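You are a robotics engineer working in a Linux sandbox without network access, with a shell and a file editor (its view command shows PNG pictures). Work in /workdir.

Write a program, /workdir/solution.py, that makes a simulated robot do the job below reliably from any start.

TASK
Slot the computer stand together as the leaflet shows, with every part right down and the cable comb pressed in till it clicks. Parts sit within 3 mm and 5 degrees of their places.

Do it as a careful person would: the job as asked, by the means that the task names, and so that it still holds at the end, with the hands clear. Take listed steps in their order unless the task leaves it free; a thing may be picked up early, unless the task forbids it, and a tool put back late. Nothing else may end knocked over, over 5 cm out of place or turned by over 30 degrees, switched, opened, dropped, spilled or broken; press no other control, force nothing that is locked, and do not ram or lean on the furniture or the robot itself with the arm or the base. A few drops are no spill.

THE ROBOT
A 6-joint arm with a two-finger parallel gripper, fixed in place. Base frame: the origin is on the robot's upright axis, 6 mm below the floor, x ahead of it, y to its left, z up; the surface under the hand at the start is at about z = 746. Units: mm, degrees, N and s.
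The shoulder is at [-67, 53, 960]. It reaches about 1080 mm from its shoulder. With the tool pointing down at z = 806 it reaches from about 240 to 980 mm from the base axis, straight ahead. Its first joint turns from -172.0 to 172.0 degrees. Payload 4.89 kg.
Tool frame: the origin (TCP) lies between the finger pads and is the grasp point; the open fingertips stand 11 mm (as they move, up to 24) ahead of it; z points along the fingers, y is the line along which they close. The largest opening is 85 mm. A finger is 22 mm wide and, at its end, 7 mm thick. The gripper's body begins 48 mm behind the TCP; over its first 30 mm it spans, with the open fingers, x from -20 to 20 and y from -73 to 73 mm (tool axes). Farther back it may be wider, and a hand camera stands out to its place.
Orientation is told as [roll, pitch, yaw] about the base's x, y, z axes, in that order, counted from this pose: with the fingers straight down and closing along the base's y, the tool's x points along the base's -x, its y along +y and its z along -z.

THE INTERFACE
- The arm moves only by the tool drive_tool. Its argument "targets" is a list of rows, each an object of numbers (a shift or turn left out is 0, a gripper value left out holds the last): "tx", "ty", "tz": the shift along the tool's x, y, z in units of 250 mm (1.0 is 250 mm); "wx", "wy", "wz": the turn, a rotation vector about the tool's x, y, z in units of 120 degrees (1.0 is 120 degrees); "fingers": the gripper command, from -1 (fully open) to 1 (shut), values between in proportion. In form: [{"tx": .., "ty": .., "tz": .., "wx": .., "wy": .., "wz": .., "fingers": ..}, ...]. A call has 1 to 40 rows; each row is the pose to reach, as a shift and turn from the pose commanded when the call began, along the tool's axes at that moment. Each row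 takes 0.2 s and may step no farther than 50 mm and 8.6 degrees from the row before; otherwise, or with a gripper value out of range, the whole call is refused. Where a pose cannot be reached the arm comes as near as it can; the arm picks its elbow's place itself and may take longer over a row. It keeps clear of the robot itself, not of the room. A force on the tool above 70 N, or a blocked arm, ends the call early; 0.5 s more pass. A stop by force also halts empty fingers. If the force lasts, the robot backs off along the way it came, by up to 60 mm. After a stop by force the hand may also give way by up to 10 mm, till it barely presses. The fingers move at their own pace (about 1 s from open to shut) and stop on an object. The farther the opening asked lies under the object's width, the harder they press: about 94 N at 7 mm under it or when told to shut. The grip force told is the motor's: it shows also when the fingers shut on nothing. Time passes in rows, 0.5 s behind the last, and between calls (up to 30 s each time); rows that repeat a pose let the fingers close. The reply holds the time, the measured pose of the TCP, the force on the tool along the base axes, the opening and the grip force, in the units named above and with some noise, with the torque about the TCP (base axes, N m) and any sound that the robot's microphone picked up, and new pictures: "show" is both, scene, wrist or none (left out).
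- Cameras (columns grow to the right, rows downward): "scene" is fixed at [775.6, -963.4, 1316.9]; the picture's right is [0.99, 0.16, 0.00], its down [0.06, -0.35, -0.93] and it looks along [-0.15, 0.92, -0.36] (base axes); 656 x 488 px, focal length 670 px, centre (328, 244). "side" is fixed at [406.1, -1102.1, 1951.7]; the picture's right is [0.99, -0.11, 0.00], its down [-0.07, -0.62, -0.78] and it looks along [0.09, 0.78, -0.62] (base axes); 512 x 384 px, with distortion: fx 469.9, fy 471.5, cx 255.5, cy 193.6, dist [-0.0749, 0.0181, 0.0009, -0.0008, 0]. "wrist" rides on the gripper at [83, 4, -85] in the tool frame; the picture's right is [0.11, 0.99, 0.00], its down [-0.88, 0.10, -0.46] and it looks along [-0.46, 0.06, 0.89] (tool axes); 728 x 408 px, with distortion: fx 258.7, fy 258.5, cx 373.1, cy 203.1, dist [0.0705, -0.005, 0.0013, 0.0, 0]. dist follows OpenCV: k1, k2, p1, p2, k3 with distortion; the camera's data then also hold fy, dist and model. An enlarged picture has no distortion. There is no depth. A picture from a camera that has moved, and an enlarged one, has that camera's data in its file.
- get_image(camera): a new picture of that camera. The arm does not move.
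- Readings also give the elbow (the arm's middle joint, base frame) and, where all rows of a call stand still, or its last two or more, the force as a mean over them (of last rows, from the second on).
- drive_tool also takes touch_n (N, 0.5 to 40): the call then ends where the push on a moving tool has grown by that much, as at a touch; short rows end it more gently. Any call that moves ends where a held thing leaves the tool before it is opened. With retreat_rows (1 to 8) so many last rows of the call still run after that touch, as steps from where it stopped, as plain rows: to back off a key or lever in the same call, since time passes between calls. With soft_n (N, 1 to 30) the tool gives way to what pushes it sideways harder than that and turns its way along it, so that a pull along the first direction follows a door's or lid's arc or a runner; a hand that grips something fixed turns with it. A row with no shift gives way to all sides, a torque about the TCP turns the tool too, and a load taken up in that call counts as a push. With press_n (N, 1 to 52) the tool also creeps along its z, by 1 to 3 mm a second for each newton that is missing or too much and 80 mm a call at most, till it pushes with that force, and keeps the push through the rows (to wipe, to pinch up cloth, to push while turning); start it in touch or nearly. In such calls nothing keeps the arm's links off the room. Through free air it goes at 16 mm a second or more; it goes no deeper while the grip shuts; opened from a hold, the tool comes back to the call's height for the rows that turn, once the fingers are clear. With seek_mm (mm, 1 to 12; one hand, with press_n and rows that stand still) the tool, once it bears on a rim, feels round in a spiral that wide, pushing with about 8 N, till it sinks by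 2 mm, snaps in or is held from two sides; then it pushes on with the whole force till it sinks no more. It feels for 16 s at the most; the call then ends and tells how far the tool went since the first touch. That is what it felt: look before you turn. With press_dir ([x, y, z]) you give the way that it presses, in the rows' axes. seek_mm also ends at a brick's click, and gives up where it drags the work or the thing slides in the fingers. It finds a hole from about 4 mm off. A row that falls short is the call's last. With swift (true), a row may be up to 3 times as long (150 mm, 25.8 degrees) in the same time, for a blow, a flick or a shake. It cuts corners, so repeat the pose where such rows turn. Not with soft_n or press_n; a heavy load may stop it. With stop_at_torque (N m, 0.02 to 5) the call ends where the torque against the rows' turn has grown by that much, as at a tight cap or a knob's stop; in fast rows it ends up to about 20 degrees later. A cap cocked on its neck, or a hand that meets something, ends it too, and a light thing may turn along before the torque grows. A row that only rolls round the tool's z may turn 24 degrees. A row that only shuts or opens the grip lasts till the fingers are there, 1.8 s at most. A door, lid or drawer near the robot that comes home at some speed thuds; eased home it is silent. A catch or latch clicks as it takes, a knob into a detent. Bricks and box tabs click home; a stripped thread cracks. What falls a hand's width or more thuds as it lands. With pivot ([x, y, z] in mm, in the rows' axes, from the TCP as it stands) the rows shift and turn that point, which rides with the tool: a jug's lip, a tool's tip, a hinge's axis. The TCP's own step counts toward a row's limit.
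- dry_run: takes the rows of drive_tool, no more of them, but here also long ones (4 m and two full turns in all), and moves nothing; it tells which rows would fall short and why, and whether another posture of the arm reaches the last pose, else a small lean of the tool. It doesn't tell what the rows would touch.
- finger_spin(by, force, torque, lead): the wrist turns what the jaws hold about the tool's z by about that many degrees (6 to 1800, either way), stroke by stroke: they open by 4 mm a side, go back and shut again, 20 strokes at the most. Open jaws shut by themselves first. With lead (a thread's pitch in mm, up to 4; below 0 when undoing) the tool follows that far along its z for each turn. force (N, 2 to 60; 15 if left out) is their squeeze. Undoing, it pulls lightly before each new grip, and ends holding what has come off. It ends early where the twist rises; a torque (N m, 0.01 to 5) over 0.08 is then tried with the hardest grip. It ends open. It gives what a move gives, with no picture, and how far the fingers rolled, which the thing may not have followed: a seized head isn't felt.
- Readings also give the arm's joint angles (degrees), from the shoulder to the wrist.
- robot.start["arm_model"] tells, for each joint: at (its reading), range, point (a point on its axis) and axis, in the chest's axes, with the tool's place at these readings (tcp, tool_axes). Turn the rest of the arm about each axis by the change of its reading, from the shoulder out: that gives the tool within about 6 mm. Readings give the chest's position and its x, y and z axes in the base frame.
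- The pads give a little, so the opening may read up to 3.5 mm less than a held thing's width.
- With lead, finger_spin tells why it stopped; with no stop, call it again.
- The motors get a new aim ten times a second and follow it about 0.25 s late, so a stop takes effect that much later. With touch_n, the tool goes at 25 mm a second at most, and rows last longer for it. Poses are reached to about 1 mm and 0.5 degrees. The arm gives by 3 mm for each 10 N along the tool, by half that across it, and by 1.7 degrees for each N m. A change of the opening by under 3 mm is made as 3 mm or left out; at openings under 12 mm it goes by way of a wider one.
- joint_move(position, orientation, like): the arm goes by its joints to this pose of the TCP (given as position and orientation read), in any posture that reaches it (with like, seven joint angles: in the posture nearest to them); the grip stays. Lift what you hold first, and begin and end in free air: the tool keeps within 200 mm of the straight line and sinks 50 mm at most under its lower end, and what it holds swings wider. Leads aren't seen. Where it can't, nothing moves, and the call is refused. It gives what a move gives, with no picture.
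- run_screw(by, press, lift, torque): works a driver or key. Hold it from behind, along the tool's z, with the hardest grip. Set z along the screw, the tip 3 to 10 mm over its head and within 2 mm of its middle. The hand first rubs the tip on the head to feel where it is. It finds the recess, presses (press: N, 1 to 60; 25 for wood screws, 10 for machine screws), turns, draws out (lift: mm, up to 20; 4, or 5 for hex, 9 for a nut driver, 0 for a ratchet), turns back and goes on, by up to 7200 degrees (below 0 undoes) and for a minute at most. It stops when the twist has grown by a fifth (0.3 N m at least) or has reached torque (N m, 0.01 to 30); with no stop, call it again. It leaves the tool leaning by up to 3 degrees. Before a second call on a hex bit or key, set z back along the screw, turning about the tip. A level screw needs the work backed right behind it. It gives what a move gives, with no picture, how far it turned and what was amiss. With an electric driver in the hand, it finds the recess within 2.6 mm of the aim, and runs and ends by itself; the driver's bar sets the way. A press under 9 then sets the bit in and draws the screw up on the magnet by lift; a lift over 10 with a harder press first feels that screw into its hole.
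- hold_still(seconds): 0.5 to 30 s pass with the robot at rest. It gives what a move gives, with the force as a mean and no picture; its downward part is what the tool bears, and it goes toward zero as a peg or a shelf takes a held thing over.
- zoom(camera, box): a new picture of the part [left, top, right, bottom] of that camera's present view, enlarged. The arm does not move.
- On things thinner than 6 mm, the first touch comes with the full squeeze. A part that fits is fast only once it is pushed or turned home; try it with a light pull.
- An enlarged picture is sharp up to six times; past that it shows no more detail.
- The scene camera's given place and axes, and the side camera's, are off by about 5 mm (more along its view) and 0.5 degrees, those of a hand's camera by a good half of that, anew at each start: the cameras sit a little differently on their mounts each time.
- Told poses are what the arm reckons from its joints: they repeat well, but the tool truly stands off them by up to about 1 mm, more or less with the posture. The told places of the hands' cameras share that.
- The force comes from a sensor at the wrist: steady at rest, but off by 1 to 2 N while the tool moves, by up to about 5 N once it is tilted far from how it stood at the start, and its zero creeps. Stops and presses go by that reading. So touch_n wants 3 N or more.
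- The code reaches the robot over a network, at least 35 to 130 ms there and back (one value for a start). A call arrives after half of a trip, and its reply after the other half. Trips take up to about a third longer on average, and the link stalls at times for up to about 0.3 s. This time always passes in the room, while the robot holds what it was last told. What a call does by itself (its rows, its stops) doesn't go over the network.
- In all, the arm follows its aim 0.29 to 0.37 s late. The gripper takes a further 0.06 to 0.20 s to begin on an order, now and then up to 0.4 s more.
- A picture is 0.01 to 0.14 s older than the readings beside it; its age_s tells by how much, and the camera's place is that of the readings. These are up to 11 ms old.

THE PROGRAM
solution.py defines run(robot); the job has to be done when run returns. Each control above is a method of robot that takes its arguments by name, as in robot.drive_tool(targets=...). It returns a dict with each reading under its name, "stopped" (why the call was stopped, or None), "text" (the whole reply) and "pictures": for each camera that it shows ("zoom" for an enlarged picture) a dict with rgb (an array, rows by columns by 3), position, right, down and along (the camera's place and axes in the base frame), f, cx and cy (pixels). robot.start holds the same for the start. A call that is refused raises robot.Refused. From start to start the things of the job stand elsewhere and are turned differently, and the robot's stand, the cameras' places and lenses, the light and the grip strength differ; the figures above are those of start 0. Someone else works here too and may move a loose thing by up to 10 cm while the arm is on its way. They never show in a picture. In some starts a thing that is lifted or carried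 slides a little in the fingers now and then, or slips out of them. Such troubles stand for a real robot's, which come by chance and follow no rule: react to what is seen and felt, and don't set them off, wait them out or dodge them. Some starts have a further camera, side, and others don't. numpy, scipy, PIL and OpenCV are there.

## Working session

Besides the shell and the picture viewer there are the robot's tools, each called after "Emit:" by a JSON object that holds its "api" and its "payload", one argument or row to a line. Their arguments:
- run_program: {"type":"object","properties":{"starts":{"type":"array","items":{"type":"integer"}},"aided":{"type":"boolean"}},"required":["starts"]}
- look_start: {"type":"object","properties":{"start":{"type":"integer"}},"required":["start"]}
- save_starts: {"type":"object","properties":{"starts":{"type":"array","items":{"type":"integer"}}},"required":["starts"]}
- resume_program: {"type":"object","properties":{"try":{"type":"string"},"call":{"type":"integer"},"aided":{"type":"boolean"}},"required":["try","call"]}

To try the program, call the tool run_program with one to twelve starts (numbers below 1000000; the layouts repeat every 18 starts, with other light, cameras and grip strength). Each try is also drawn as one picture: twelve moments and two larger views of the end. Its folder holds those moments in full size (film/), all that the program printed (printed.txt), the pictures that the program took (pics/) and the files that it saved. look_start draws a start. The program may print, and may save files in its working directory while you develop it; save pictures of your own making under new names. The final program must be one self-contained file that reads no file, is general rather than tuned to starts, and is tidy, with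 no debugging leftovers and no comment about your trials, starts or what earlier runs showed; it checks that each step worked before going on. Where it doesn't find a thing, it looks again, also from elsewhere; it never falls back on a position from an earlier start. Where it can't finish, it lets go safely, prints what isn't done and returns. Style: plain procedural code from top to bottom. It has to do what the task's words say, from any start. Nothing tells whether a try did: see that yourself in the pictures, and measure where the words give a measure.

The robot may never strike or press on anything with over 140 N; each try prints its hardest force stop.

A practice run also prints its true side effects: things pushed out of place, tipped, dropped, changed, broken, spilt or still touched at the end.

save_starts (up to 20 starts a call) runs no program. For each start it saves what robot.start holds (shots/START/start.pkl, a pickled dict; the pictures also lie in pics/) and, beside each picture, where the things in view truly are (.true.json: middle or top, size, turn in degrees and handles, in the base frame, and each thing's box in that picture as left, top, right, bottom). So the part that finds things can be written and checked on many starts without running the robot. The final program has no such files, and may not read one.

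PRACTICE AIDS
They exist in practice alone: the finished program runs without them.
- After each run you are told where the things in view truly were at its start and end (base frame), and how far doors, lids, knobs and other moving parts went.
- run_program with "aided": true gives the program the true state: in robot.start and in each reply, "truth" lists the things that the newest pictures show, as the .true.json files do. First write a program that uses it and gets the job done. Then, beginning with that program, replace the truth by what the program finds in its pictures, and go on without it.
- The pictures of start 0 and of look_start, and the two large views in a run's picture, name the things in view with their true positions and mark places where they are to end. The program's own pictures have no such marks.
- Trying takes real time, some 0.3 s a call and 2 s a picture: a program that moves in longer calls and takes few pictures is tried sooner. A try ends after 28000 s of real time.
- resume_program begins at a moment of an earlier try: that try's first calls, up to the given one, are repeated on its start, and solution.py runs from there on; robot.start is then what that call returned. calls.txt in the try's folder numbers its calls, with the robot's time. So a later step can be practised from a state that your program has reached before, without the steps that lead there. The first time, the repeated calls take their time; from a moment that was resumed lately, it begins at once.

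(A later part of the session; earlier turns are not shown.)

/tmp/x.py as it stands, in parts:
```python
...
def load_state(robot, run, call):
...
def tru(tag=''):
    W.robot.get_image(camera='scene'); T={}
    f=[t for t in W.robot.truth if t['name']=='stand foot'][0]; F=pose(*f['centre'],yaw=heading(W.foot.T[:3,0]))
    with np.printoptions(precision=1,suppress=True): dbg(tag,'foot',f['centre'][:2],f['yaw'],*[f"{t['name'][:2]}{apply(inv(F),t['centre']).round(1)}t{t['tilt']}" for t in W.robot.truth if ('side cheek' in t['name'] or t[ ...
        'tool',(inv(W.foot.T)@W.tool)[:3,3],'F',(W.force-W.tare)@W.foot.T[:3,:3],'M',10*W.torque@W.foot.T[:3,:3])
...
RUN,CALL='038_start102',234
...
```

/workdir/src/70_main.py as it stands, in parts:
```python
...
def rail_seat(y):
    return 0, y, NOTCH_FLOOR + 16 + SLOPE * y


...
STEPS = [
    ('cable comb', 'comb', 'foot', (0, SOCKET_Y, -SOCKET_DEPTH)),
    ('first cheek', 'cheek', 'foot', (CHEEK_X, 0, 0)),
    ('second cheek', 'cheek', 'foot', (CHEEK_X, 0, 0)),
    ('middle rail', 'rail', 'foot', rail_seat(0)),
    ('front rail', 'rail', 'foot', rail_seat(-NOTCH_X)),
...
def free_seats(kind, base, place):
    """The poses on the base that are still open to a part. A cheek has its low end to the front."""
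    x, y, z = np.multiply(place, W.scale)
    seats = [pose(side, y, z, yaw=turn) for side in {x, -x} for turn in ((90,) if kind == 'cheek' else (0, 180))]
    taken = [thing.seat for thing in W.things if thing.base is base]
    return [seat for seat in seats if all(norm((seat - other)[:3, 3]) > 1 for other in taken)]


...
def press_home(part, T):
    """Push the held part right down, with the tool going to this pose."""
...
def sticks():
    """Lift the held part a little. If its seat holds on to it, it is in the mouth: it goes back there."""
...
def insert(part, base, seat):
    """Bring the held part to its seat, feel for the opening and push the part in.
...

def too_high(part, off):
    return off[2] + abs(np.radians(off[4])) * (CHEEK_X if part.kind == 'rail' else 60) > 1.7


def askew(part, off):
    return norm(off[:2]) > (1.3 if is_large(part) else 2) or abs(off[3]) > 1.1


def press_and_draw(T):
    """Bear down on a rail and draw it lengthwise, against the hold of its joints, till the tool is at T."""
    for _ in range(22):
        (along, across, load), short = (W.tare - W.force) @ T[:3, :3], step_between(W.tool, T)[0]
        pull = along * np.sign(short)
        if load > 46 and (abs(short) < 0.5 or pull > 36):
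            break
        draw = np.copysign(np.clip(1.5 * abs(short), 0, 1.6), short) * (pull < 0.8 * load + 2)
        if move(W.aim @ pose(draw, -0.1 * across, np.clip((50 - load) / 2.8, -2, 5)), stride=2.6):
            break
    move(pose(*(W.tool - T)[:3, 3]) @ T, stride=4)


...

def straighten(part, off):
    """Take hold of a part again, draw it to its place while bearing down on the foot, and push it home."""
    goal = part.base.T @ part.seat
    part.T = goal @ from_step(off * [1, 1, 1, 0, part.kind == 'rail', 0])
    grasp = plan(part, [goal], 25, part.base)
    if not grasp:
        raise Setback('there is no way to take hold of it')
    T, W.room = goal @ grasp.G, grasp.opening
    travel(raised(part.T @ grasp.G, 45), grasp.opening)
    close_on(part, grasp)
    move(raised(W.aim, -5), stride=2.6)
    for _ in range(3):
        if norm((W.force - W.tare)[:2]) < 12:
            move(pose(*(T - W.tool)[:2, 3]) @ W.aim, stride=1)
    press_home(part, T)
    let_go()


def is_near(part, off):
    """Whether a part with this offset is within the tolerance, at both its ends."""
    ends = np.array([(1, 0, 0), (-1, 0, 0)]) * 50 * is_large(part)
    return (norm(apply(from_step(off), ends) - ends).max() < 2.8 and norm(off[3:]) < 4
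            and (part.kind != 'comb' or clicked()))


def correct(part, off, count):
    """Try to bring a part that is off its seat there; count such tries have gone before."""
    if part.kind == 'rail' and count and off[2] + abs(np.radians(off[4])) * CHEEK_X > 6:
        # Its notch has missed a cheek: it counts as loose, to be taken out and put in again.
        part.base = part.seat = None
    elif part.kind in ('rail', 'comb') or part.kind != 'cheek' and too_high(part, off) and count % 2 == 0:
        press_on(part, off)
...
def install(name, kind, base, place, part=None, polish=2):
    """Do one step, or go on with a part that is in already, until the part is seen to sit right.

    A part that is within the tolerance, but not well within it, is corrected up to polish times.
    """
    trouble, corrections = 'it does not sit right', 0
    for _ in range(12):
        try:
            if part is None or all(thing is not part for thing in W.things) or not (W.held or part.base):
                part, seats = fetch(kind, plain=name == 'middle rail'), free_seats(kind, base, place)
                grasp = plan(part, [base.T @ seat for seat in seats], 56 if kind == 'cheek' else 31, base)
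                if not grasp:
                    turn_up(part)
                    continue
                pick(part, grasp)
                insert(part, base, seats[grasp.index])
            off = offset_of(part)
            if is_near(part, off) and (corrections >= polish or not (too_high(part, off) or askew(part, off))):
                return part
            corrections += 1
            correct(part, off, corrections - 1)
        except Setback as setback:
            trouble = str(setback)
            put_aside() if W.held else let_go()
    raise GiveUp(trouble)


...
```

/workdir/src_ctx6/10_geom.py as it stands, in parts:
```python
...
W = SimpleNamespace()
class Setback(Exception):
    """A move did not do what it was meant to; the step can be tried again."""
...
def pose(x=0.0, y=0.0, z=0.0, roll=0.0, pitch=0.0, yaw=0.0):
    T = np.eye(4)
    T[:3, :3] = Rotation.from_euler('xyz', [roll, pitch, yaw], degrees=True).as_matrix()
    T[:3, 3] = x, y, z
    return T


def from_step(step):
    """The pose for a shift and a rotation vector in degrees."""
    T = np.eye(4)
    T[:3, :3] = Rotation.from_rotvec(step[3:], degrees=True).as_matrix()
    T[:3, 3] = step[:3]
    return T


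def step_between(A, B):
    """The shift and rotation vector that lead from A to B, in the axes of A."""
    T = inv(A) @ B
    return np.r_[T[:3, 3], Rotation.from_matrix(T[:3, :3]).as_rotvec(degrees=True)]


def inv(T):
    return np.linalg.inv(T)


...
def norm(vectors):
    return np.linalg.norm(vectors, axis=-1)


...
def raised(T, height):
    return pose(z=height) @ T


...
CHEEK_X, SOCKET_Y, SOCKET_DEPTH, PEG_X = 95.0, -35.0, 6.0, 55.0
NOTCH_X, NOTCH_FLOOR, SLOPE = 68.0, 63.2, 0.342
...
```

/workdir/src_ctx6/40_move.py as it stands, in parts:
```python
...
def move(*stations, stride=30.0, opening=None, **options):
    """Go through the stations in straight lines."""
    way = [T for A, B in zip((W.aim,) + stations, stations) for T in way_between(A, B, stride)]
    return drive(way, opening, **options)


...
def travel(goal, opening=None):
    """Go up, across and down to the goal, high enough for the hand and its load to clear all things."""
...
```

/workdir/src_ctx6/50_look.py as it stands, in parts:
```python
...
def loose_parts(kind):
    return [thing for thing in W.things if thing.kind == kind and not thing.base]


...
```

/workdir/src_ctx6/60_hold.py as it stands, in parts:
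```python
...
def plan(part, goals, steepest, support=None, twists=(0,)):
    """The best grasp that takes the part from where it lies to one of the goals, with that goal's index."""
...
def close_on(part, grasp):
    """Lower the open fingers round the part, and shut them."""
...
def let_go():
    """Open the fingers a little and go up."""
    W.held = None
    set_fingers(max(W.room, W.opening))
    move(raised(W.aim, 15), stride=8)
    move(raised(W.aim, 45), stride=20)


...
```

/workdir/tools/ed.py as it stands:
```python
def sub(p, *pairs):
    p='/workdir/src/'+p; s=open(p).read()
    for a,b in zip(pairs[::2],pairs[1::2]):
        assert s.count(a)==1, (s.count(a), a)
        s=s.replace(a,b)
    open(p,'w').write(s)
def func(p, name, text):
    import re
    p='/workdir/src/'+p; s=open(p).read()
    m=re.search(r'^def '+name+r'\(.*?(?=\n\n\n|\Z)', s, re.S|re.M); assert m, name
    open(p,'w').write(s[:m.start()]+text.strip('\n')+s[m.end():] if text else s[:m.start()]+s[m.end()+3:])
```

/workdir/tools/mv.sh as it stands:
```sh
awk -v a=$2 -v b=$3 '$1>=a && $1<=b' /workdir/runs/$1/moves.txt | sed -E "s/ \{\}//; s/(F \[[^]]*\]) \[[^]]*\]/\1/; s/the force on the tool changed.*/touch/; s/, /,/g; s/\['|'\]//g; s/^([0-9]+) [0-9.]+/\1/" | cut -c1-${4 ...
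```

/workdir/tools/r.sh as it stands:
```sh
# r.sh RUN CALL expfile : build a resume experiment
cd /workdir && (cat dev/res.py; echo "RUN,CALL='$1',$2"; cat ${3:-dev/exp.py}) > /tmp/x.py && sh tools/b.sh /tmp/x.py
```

Emit:
{"api": "resume_program", "payload": {
  "try": "038_start102",
  "call": 234,
  "aided": true
}}

```text
start 102: the program ran to its end; ended at 505 s after 128 calls; force stops 0; side effects: none; picture: runs/044_start102/film.png
truly, at the start (base frame, mm): stand foot middle [579.0, 300.0, 754.0], turned 35.0 degrees; side cheek middle [333.0, 598.0, 808.0], turned -23.0 degrees; side cheek middle [378.0, 578.0, 808.0], turned -23.0 degrees; slotted rail middle [821.0, 62.0, 765.0], turned -151.0 degrees; plain rail middle [790.0, 100.0, 765.0], turned 26.0 degrees; slotted rail middle [741.0, 174.0, 765.0], turned 24.0 degrees; front stop middle [264.0, 413.0, 765.0], turned -115.0 degrees; front stop middle [479.0, 536.0, 771.0], turned 157.0 degrees; rest pad middle [373.0, 311.0, 756.0], turned 85.0 degrees; rest pad middle [424.0, 559.0, 762.0], turned 157.0 degrees; cable comb middle [513.0, 645.0, 771.0], turned 85.0 degrees; rail board middle [781.0, 123.0, 749.0], turned -61.0 degrees
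truly, at the end (base frame, mm): stand foot middle [579.0, 300.0, 754.0], turned 35.0 degrees; side cheek middle [502.0, 246.0, 809.0], turned 35.0 degrees; side cheek middle [656.0, 355.0, 809.0], turned 35.0 degrees; slotted rail middle [540.0, 355.0, 851.0], turned -145.0 degrees; plain rail middle [580.0, 301.0, 834.0], turned 35.0 degrees; slotted rail middle [618.0, 245.0, 806.0], turned 35.0 degrees; front stop middle [264.0, 413.0, 765.0], turned -115.0 degrees; front stop middle [479.0, 536.0, 771.0], turned 157.0 degrees; rest pad middle [373.0, 311.0, 756.0], turned 85.0 degrees; rest pad middle [424.0, 559.0, 762.0], turned 157.0 degrees; cable comb middle [599.0, 272.0, 765.0], turned 35.0 degrees; computer stand leaflet middle [812.0, 552.0, 878.0], turned -38.0 degrees; rail board middle [781.0, 123.0, 749.0], turned -61.0 degrees; cheek rack middle [410.0, 565.0, 753.0], turned -23.0 degrees
```

```bash
cd /workdir && grep -v "still_there\|plan \|fit_foot" runs/044*/dbg.txt | tr -s ' ' | cut -c1-220; sh tools/mv.sh 044_start102 10 36 | cut -d' ' -f1,2,4,7
```

```text
8 offset_of rail(616,243,806 l0 s0.00 m0.00 h0.85 e0.00 true+0+1-0) -> [ 2.4 0.4 0.6 -0. 0.1 0.1]
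16 press_and_draw [-0.8 -0.3 0.5]
25 press_and_draw [0.5 0.1 0.4]
26 press_on rail(616,243,806 l0 s0.00 m0.00 h0.85 e0.00 true+0+1-0)
34 offset_of rail(615,243,806 l0 s0.00 m0.00 h0.85 e0.00 true+1+1-0) -> [2.6 0.3 0.8 0. 0.2 0. ]
41 press_and_draw [-0.4 -0.2 0.4]
50 press_and_draw [-0.1 -0. 0.3]
51 press_on rail(615,243,806 l0 s0.00 m0.00 h0.85 e0.00 true+3+2-0)
59 offset_of rail(618,245,805 l0 s0.00 m0.00 h0.85 e0.00 true+0+0+1) -> [0.7 0.4 0. 0. 0.1 0. ]
59 install front rail -> rail(618,245,805 l0 s0.00 m0.00 h0.85 e0.00 true+0+0+1) 4s
60 front foot [579.0, 300.0] 35.0 si[-95.4 -0.3 55. ]t1 si[93.2 0.6 55. ]t1 pl[-0.8 0.6 78. ]t2 sl[ 0.4 -67.4 52. ]t0 tool [ 59.5 -116.2 187. ] F [0. 0. 0.] M [-0.8 -0.3 0.3]
66 measure rail(821,62,764 l0 s0.00 m0.95 h0.91 e0.85 true-0-0+1) -> True
83 measure_grip rail(541,355,901 l0 s0.00 m0.91 h0.83 e0.87 true+0-0-0) [-44.6 -0. 8.5]
83 refit cheek(658,355,809 l2 s0.00 m0.00 h0.00 e0.00 true-3-1-0)
83 refit cheek(501,245,809 l1 s0.00 m0.00 h0.00 e0.00 true-0-0-0)
85 feel_down -> 5.8
90 push <502,328,871.9> 42 -> True height -0.2
101 offset_of rail(539,354,851 l0 s0.00 m0.91 h0.83 e0.87 true-1-0+1) -> [-2.3 -0.1 -0. -0. -0.1 -0. ]
109 press_and_draw [ 0.6 -0.6 0.3]
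118 press_and_draw [0.3 0. 0.3]
119 press_on rail(539,354,851 l0 s0.00 m0.91 h0.83 e0.87 true+1+1-0)
127 offset_of rail(540,355,851 l0 s0.00 m0.91 h0.83 e0.87 true-0-0-0) -> [-0.2 -0.1 0. -0. -0.1 0.1]
127 install rear rail -> rail(540,355,851 l0 s0.00 m0.91 h0.83 e0.87 true-0-0-0) 5s
128 rear foot [579.0, 300.0] 35.0 si[-94. -0. 55.]t0 si[94.6 0.9 55. ]t0 sl[-0.4 67.4 97. ]t0 pl[ 1.4 0.2 80. ]t3 sl[ 0.4 -67.4 52. ]t0 tool [ 60. 18.9 232.6] F [0. 0. 0.] M [-0.1 -0.4 0.4]
128 real 162.79 robot 153.39 cpu 10.31 pics 45 clock 503.7
10 press_on {'touch_n': [-0.1,0.1,35.1]
11 press_and_draw [550.6,198.3,841.6] [-5.3,-4.2,13.2]
12 press_and_draw [550.6,198.3,841.5] [-11.4,-5.9,26.2]
13 press_and_draw [550.8,198.3,841.4] [-19.6,-10.8,39.9]
14 press_and_draw [551.1,198.6,841.4] [-23.6,-14.4,47.8]
15 press_and_draw [552.1,199.2,841.4] [-24.5,-16.2,50.2]
16 press_and_draw [551.5,199.4,841.7] [0.2,-0.7,-0.2]
17 press_on [551.9,199.5,881.6] [-0.3,-0.5,-0.3]
18 press_on [681.7,290.6,871.1] [-0.1,-0.7,0.0]
19 press_on {'touch_n': [-0.1,0.1,35.0]
20 press_and_draw [682.6,290.7,841.5] [0.2,-0.2,10.7]
21 press_and_draw [682.6,290.7,841.4] [0.4,2.3,20.5]
22 press_and_draw [682.5,290.6,841.4] [0.2,2.5,30.1]
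23 press_and_draw [682.5,290.6,841.3] [-2.3,2.0,40.6]
24 press_and_draw [682.5,290.6,841.3] [-0.8,2.5,46.5]
25 press_and_draw [682.6,290.6,841.6] [0.4,-0.2,1.1]
26 press_on [682.0,290.4,881.7] [0.3,-0.1,-0.7]
27 offset_of [636.8,321.4,949.7] [0.1,-0.4,-0.6]
31 offset_of [694.6,239.4,949.3] [-0.4,0.2,-0.2]
35 press_on [550.6,198.4,871.6] [0.3,0.0,0.0]
36 press_on {'touch_n': [-0.1,0.1,35.1]
```

```bash
cd /workdir; python3 - <<'E'
exec(open('tools/ed.py').read())
func('70_main.py','correct','')
func('70_main.py','too_high','''
def rise_of(part, off):
    """How far the higher end of a part with this offset stands over its seat."""
    return off[2] + abs(np.radians(off[4])) * (CHEEK_X if part.kind == 'rail' else 60)
''')
func('70_main.py','straighten','''
def straighten(part, off):
    """Take hold of a part again, draw it to its place while bearing down on the foot, and push it home.

    One that only rests on its seat is put in anew.
    """
    base, seat = part.base, part.seat
    part.T = base.T @ seat @ from_step(off * [1, 1, 1, 0, part.kind == 'rail', 0])
    grasp = plan(part, [base.T @ seat], 25, base)
    if not grasp:
        raise Setback('there is no way to take hold of it')
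    T, W.room = base.T @ seat @ grasp.G, grasp.opening
    travel(raised(part.T @ grasp.G, 45), grasp.opening)
    close_on(part, grasp)
    if rise_of(part, off) > 5.5 and not sticks():
        W.held, W.grip, part.base, part.seat = part, inv(grasp.G), None, None
        return insert(part, base, seat)
    move(raised(W.aim, -5), stride=2.6)
    for _ in range(3):
        if norm((W.force - W.tare)[:2]) < 12:
            move(pose(*(T - W.tool)[:2, 3]) @ W.aim, stride=1)
    press_home(part, T)
    let_go()


def correct(part, off, again):
    """Bring a part that is off its seat there: by pressing on it or, failing that, by taking hold of it."""
    rise = rise_of(part, off)
    pressed = {'comb': True, 'cheek': False, 'rail': rise < 5.5 or not again}.get(part.kind, rise > 1.7 and not again)
    (press_on if pressed else straighten)(part, off)
''')
sub('70_main.py','''not (too_high(part, off) or askew(part, off))):''','''rise_of(part, off) < 1.7 and not askew(part, off)):''',
'correct(part, off, corrections - 1)','correct(part, off, again=corrections % 2 == 0)',
'''        (along, across, load), short = (W.tare - W.force) @ T[:3, :3], step_between(W.tool, T)[0]
''','''        along, across, load = (W.tare - W.force) @ T[:3, :3]
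        # The fingertips give a little under the pull.
        short = step_between(W.tool, T)[0] + 0.035 * along
''')
E
cat > dev/exp.py <<'E'
def _run(robot):
    load_state(robot, RUN, CALL); W.aim=W.tool
    rear=loose_parts('rail')[0]; rear.base=W.foot; rear.seat=free_seats('rail',W.foot,rail_seat(NOTCH_X))[0]; rear.T=W.foot.T@rear.seat
    R=sorted([t for t in W.things if t.kind=='rail'],key=lambda t:t.seat[1,3]); placed=dict(zip(('front rail','middle rail','rear rail'),R),foot=W.foot)
    for polish, (name, kind, base, place) in product((1, 0), STEPS[3:6]):
        placed[name] = install(name, kind, placed[base], place, placed.pop(name), polish); tru(name)
E
sh tools/r.sh 038_start102 234; tail -2 runs/044_start102/calls.txt | cut -c1-100
```

```text
361 504.0 s get_image
362 505.2 s get_image
```

```bash
cd /workdir && ls && cat dev/exp.py && cat tools/r.sh tools/b.sh tools/final.sh
```

```text
__pycache__
dev
pics
runs
shots
solution.py
src
src_ctx3
src_ctx6
start0
tools
v
def _run(robot):
    load_state(robot, RUN, CALL); W.aim=W.tool
    rear=loose_parts('rail')[0]; rear.base=W.foot; rear.seat=free_seats('rail',W.foot,rail_seat(NOTCH_X))[0]; rear.T=W.foot.T@rear.seat
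    R=sorted([t for t in W.things if t.kind=='rail'],key=lambda t:t.seat[1,3]); placed=dict(zip(('front rail','middle rail','rear rail'),R),foot=W.foot)
    for polish, (name, kind, base, place) in product((1, 0), STEPS[3:6]):
        placed[name] = install(name, kind, placed[base], place, placed.pop(name), polish); tru(name)
# r.sh RUN CALL expfile : build a resume experiment
cd /workdir && (cat dev/res.py; echo "RUN,CALL='$1',$2"; cat ${3:-dev/exp.py}) > /tmp/x.py && sh tools/b.sh /tmp/x.py
cd /workdir && cat src/*.py dev/hooks.py $1 > solution.py && python3 -m py_compile solution.py && (python3 -m pyflakes solution.py 2>/dev/null; true)
cd /workdir && cat src/*.py > solution.py && python3 -m py_compile solution.py && wc -l solution.py
```

```bash
cd /workdir && cat src/70_main.py
```

```text
# ---------------------------------------------------------------- putting together

# How far each part goes in from where it first meets its seat.
ENTRY = {'comb': 6.0, 'cheek': 11.0, 'rail': 24.0, 'stop': 10.0, 'pad': 10.0}


def rail_seat(y):
    return 0, y, NOTCH_FLOOR + 16 + SLOPE * y


# The leaflet's steps: the part, its kind, what it goes on, and its place on that, to the left or right.
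STEPS = [
    ('cable comb', 'comb', 'foot', (0, SOCKET_Y, -SOCKET_DEPTH)),
    ('first cheek', 'cheek', 'foot', (CHEEK_X, 0, 0)),
    ('second cheek', 'cheek', 'foot', (CHEEK_X, 0, 0)),
    ('middle rail', 'rail', 'foot', rail_seat(0)),
    ('front rail', 'rail', 'foot', rail_seat(-NOTCH_X)),
    ('rear rail', 'rail', 'foot', rail_seat(NOTCH_X)),
    ('first stop', 'stop', 'front rail', (PEG_X, 0, 0)),
    ('second stop', 'stop', 'front rail', (PEG_X, 0, 0)),
    ('first pad', 'pad', 'rear rail', (PEG_X, 0, 0)),
    ('second pad', 'pad', 'rear rail', (PEG_X, 0, 0)),
]


def free_seats(kind, base, place):
    """The poses on the base that are still open to a part. A cheek has its low end to the front."""
    x, y, z = np.multiply(place, W.scale)
    seats = [pose(side, y, z, yaw=turn) for side in {x, -x} for turn in ((90,) if kind == 'cheek' else (0, 180))]
    taken = [thing.seat for thing in W.things if thing.base is base]
    return [seat for seat in seats if all(norm((seat - other)[:3, 3]) > 1 for other in taken)]


def clicked():
    return bool(W.sounds) and W.sounds[-1] != 'pop'


def refit(thing, views, freedom, rolls=(0,)):
    """Fit a part that is in place again, starting from each of these rolls, if it shows well enough."""
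    guesses = [thing_at(thing.kind, thing.T @ pose(roll=roll)) for roll in rolls]
    merits = [fit(guess, views, freedom, 3, blockers=others(thing)) for guess in guesses] - 0.01 * np.abs(rolls)
    best = guesses[np.argmax(merits)]
    thing.T, thing.evidence = best.T if best.match > 0.55 else thing.T, best.evidence


def measure_seat(part, base, seat):
    """From just above it, find the pose that the held part has to go to."""
    bearers = [thing for thing in W.things if thing.kind == 'cheek'] if part.kind == 'rail' else [base]
    for last in (False, True):
        travel(raised(base.T @ seat @ inv(W.grip), ENTRY[part.kind] + 25))
        eye, blockers = (W.tool @ W.mount)[:3, 3], W.things + [hand_at(W.tool, W.opening)]
        points = [to_room(thing, thing.shape.points[edges_in_sight(thing, eye, [b for b in blockers if b is not thing])])
                  for thing in bearers]
        views = [wide_view()] + zoomed_views(np.concatenate(points), 2.2, 3 if is_large(part) else 2)
        if fit_foot(views) or last:
            break
        find_foot_again()
    measure_grip(part, base.T @ seat)
    if part.kind != 'rail':
        if base is not W.foot:
            refit(base, views, (2, 1, 0.3, 0, 0, 0.3))
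        return base.T @ seat
    # A rail goes where the notches of the two cheeks are, a hair away from their higher walls.
    for cheek in bearers:
        refit(cheek, views, (0.1, 0.05, 0, 1, 0, 0.05), (0, 2.5, -2.5))
    goal = base.T @ seat
    hazy, clear = (apply(inv(goal) @ cheek.T, (seat[1, 3] - 0.2, 0, seat[2, 3] - 16))
                   for cheek in sorted(bearers, key=lambda cheek: cheek.evidence))
    x, y, _ = (hazy + clear) / 2
    # Once a rail ties them, both cheeks lean like the one that shows better.
    if any(thing.kind == 'rail' and thing.base for thing in W.things):
        x = clear[0] - np.copysign(CHEEK_X * W.scale, clear[0])
    return goal @ pose(x, y, yaw=wrap(2 * heading(clear - hazy)) / 2)


def push(T, limit, home):
    """Push down harder and harder, till home(height over T) holds or the force is at its limit; then ease off.

    The aim gives way to any side force, so that the push stays straight.
    """
    start = W.aim
    for _ in range(16):
        force, height = W.force - W.tare, W.tool[2, 3] - T[2, 3]
        if force[2] > limit - 4 or force[2] > 15 and home(height) or height < -4:
            break
        if move(pose(*0.1 * force[:2], -min(5, (limit - force[2]) / 2.8)) @ W.aim, stride=2.6):
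            break
    move(raised(start, W.tool[2, 3] - 1 - start[2, 3]), stride=4)
    return home(height)


def press_home(part, T):
    """Push the held part right down, with the tool going to this pose."""
    if 180 - lean_of(T) > 30:
        return push(T, 15, lambda height: True)
    if part.kind == 'comb':
        return push(T, 60, lambda height: clicked())
    for x, y in ((0, 0), (1, 0.7), (-1, -0.7), (-1.5, 0.7), (1.5, -0.7)):
        beside = pose(*part.T[:2, :2] @ (x, y)) @ T
        move(raised(beside, W.aim[2, 3] - T[2, 3]))
        if push(T, 42, lambda height: height < 0.8) or W.tool[2, 3] - T[2, 3] < 2.6:
            return True
    return False


def feel_down(T, entry):
    """Lower the held part gently to this pose of the tool; gives the height at which it is stopped."""
    travel(raised(T, entry + 4))
    move(raised(T, -1), stride=2.5, touch_n=8)
    return W.tool[2, 3] - T[2, 3]


def sticks():
    """Lift the held part a little. If its seat holds on to it, it is in the mouth: it goes back there."""
    start = W.aim
    move(raised(start, 6), raised(start, 6), stride=3.1)
    stuck = (W.force - W.tare)[2] < -3.2
    if stuck:
        move(start, stride=3.1)
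    return stuck


def insert(part, base, seat):
    """Bring the held part to its seat, feel for the opening and push the part in.

    After a first miss, the seat and the grip are measured again.
    """
    entry, tries = ENTRY[part.kind] * W.scale, []
    for x, y in ((0, 0), (0, 0), (0, 1.2), (0, -1.2), (1.5, 0), (-1.5, 0), (0, 3), (0, -3), (3.5, 0), (-3.5, 0)):
        if len(tries) < 2:
            goal = measure_seat(part, base, seat)
        T = goal @ pose(x, y) @ inv(W.grip)
        tries.append((feel_down(T, entry), T))
        if tries[-1][0] < entry - 3.5 or sticks():
            break
    else:
        height, T = min(tries[1:], key=lambda attempt: attempt[0])
        if height > entry - 0.8:
            move(raised(W.aim, 20))
            raise Setback('it did not go into its seat')
        feel_down(T, entry)
    press_home(part, T)
    part.base, part.seat = base, seat
    let_go()


def align(views, thing):
    """Shift the views from one place so that they show this thing just where it is known to be."""
    seen = thing_at(thing.kind, thing.T)
    if fit(seen, views, level_freedom(seen, 1, 0, 0.3), 3, blockers=others(thing)) > 0.45:
        for view in views:
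            view.told = thing.T @ inv(seen.T) @ view.told


def offset_of(part):
    """How far a part that has been put in is off its seat: along and about its own axes."""
    sides = look_at(part, 50)
    if not fit_foot(sum(sides, [])):
        find_foot_again()
        sides = look_at(part, 50)
    for views in sides:
        align(views, part.base)
    goal = part.base.T @ part.seat
    guesses = [thing_at(part.kind, T) for T in (goal, part.T, raised(goal, 4), raised(goal, 9))]
    freedom = (3, 3, 6, 3 * (part.kind == 'cheek'), 3 * is_large(part), 3)
    matches = [fit(guess, sum(sides, []), freedom, 4, blockers=others(part)) for guess in guesses]
    part.T = guesses[np.argmax(matches - 0.01 * np.arange(len(guesses)))].T
    if max(matches) < 0.55:
        lose(part)
        raise Setback('it did not stay in its seat')
    # Nothing can sit lower than its seat.
    part.T = raised(part.T, max(0, goal[2, 3] - part.T[2, 3]))
    return step_between(goal, part.T)


def rise_of(part, off):
    """How far the higher end of a part with this offset stands over its seat."""
    return off[2] + abs(np.radians(off[4])) * (CHEEK_X if part.kind == 'rail' else 60)


def askew(part, off):
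    return norm(off[:2]) > (1.3 if is_large(part) else 2) or abs(off[3]) > 1.1


def press_and_draw(T):
    """Bear down on a rail and draw it lengthwise, against the hold of its joints, till the tool is at T."""
    for _ in range(22):
        along, across, load = (W.tare - W.force) @ T[:3, :3]
        # The fingertips give a little under the pull.
        short = step_between(W.tool, T)[0] + 0.035 * along
        pull = along * np.sign(short)
        if load > 46 and (abs(short) < 0.5 or pull > 36):
            break
        draw = np.copysign(np.clip(1.5 * abs(short), 0, 1.6), short) * (pull < 0.8 * load + 2)
        if move(W.aim @ pose(draw, -0.1 * across, np.clip((50 - load) / 2.8, -2, 5)), stride=2.6):
            break
    move(pose(*(W.tool - T)[:3, 3]) @ T, stride=4)


def press_on(part, off):
    """Press a part down with the shut fingertips.

    A rail is pressed near each cheek. The side to which the frame leans comes first, and is drawn upright.
    """
    goal, top = part.base.T @ part.seat, part.shape.skin[:, 2].max() * W.scale
    spots, sway = [(0, 0)], off[0] * (abs(off[0]) > 1)
    if part.kind == 'rail':
        first = np.copysign(80 * W.scale, sway or -off[4])
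        spots = [(first, sway), (-first, 0)]
    for x, sway in spots:
        poses = [goal @ pose(x, 0, top + fingertip(0), yaw=yaw) @ FINGERS_DOWN for yaw in (0, 180)]
        T = min(poses, key=lambda T: crowding(part, T, [0], part.base) + abs(posture(T).last) / 100)
        start = pose(*sway * goal[:3, 0]) @ T
        if crowding(part, start, [0]) == np.inf:
            continue
        travel(raised(start, 30), 0)
        move(start, stride=3, touch_n=5)
        if part.kind == 'rail':
            press_and_draw(T)
        else:
            push(T, 64 if part.kind == 'comb' else 42, lambda height: part.kind == 'comb' and clicked())
        move(raised(W.aim, 40), stride=15)


def straighten(part, off):
    """Take hold of a part again, draw it to its place while bearing down on the foot, and push it home.

    One that only rests on its seat is put in anew.
    """
    base, seat = part.base, part.seat
    part.T = base.T @ seat @ from_step(off * [1, 1, 1, 0, part.kind == 'rail', 0])
    grasp = plan(part, [base.T @ seat], 25, base)
    if not grasp:
        raise Setback('there is no way to take hold of it')
    T, W.room = base.T @ seat @ grasp.G, grasp.opening
    travel(raised(part.T @ grasp.G, 45), grasp.opening)
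    close_on(part, grasp)
    if rise_of(part, off) > 5.5 and not sticks():
        W.held, W.grip, part.base, part.seat = part, inv(grasp.G), None, None
        return insert(part, base, seat)
    move(raised(W.aim, -5), stride=2.6)
    for _ in range(3):
        if norm((W.force - W.tare)[:2]) < 12:
            move(pose(*(T - W.tool)[:2, 3]) @ W.aim, stride=1)
    press_home(part, T)
    let_go()


def correct(part, off, again):
    """Bring a part that is off its seat there: by pressing on it or, failing that, by taking hold of it."""
    rise = rise_of(part, off)
    pressed = {'comb': True, 'cheek': False, 'rail': rise < 5.5 or not again}.get(part.kind, rise > 1.7 and not again)
    (press_on if pressed else straighten)(part, off)


def is_near(part, off):
    """Whether a part with this offset is within the tolerance, at both its ends."""
    ends = np.array([(1, 0, 0), (-1, 0, 0)]) * 50 * is_large(part)
    return (norm(apply(from_step(off), ends) - ends).max() < 2.8 and norm(off[3:]) < 4
            and (part.kind != 'comb' or clicked()))


def install(name, kind, base, place, part=None, polish=2):
    """Do one step, or go on with a part that is in already, until the part is seen to sit right.

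    A part that is within the tolerance, but not well within it, is corrected up to polish times.
    """
    trouble, corrections = 'it does not sit right', 0
    for _ in range(12):
        try:
            if part is None or all(thing is not part for thing in W.things) or not (W.held or part.base):
                part, seats = fetch(kind, plain=name == 'middle rail'), free_seats(kind, base, place)
                grasp = plan(part, [base.T @ seat for seat in seats], 56 if kind == 'cheek' else 31, base)
                if not grasp:
                    turn_up(part)
                    continue
                pick(part, grasp)
                insert(part, base, seats[grasp.index])
            off = offset_of(part)
            if is_near(part, off) and (corrections >= polish or rise_of(part, off) < 1.7 and not askew(part, off)):
                return part
            corrections += 1
            correct(part, off, again=corrections % 2 == 0)
        except Setback as setback:
            trouble = str(setback)
            put_aside() if W.held else let_go()
    raise GiveUp(trouble)


def withdraw():
    """Put down what is held, and take the hand up and away."""
    if W.held:
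        put_aside()
    place = W.aim[:2, 3] * min(1, 650 / norm(W.aim[:2, 3]))
    travel(pose(*place, W.table + 320, yaw=yaw_of(W.aim)) @ FINGERS_DOWN)


def run(robot):
    begin(robot)
    placed, name = {}, 'foot'
    try:
        find_foot()
        calibrate()
        take_stock()
        placed['foot'] = W.foot
        for name, kind, base, place in STEPS:
            placed[name] = install(name, kind, placed[base], place)
        # Setting one rail right can lift another, so they are checked twice more.
        for polish, (name, kind, base, place) in product((1, 0), STEPS[3:6]):
            placed[name] = install(name, kind, placed[base], place, placed.pop(name), polish)
        print('The stand is together.')
    except (Setback, GiveUp, robot.Refused) as trouble:
        print(f'Stopped at the {name}: {trouble}.')
        print('Not done:', ', '.join(step[0] for step in STEPS if step[0] not in placed))
    try:
        withdraw()
    except (Setback, robot.Refused) as trouble:
        print(f'The hand could not withdraw: {trouble}.')
```

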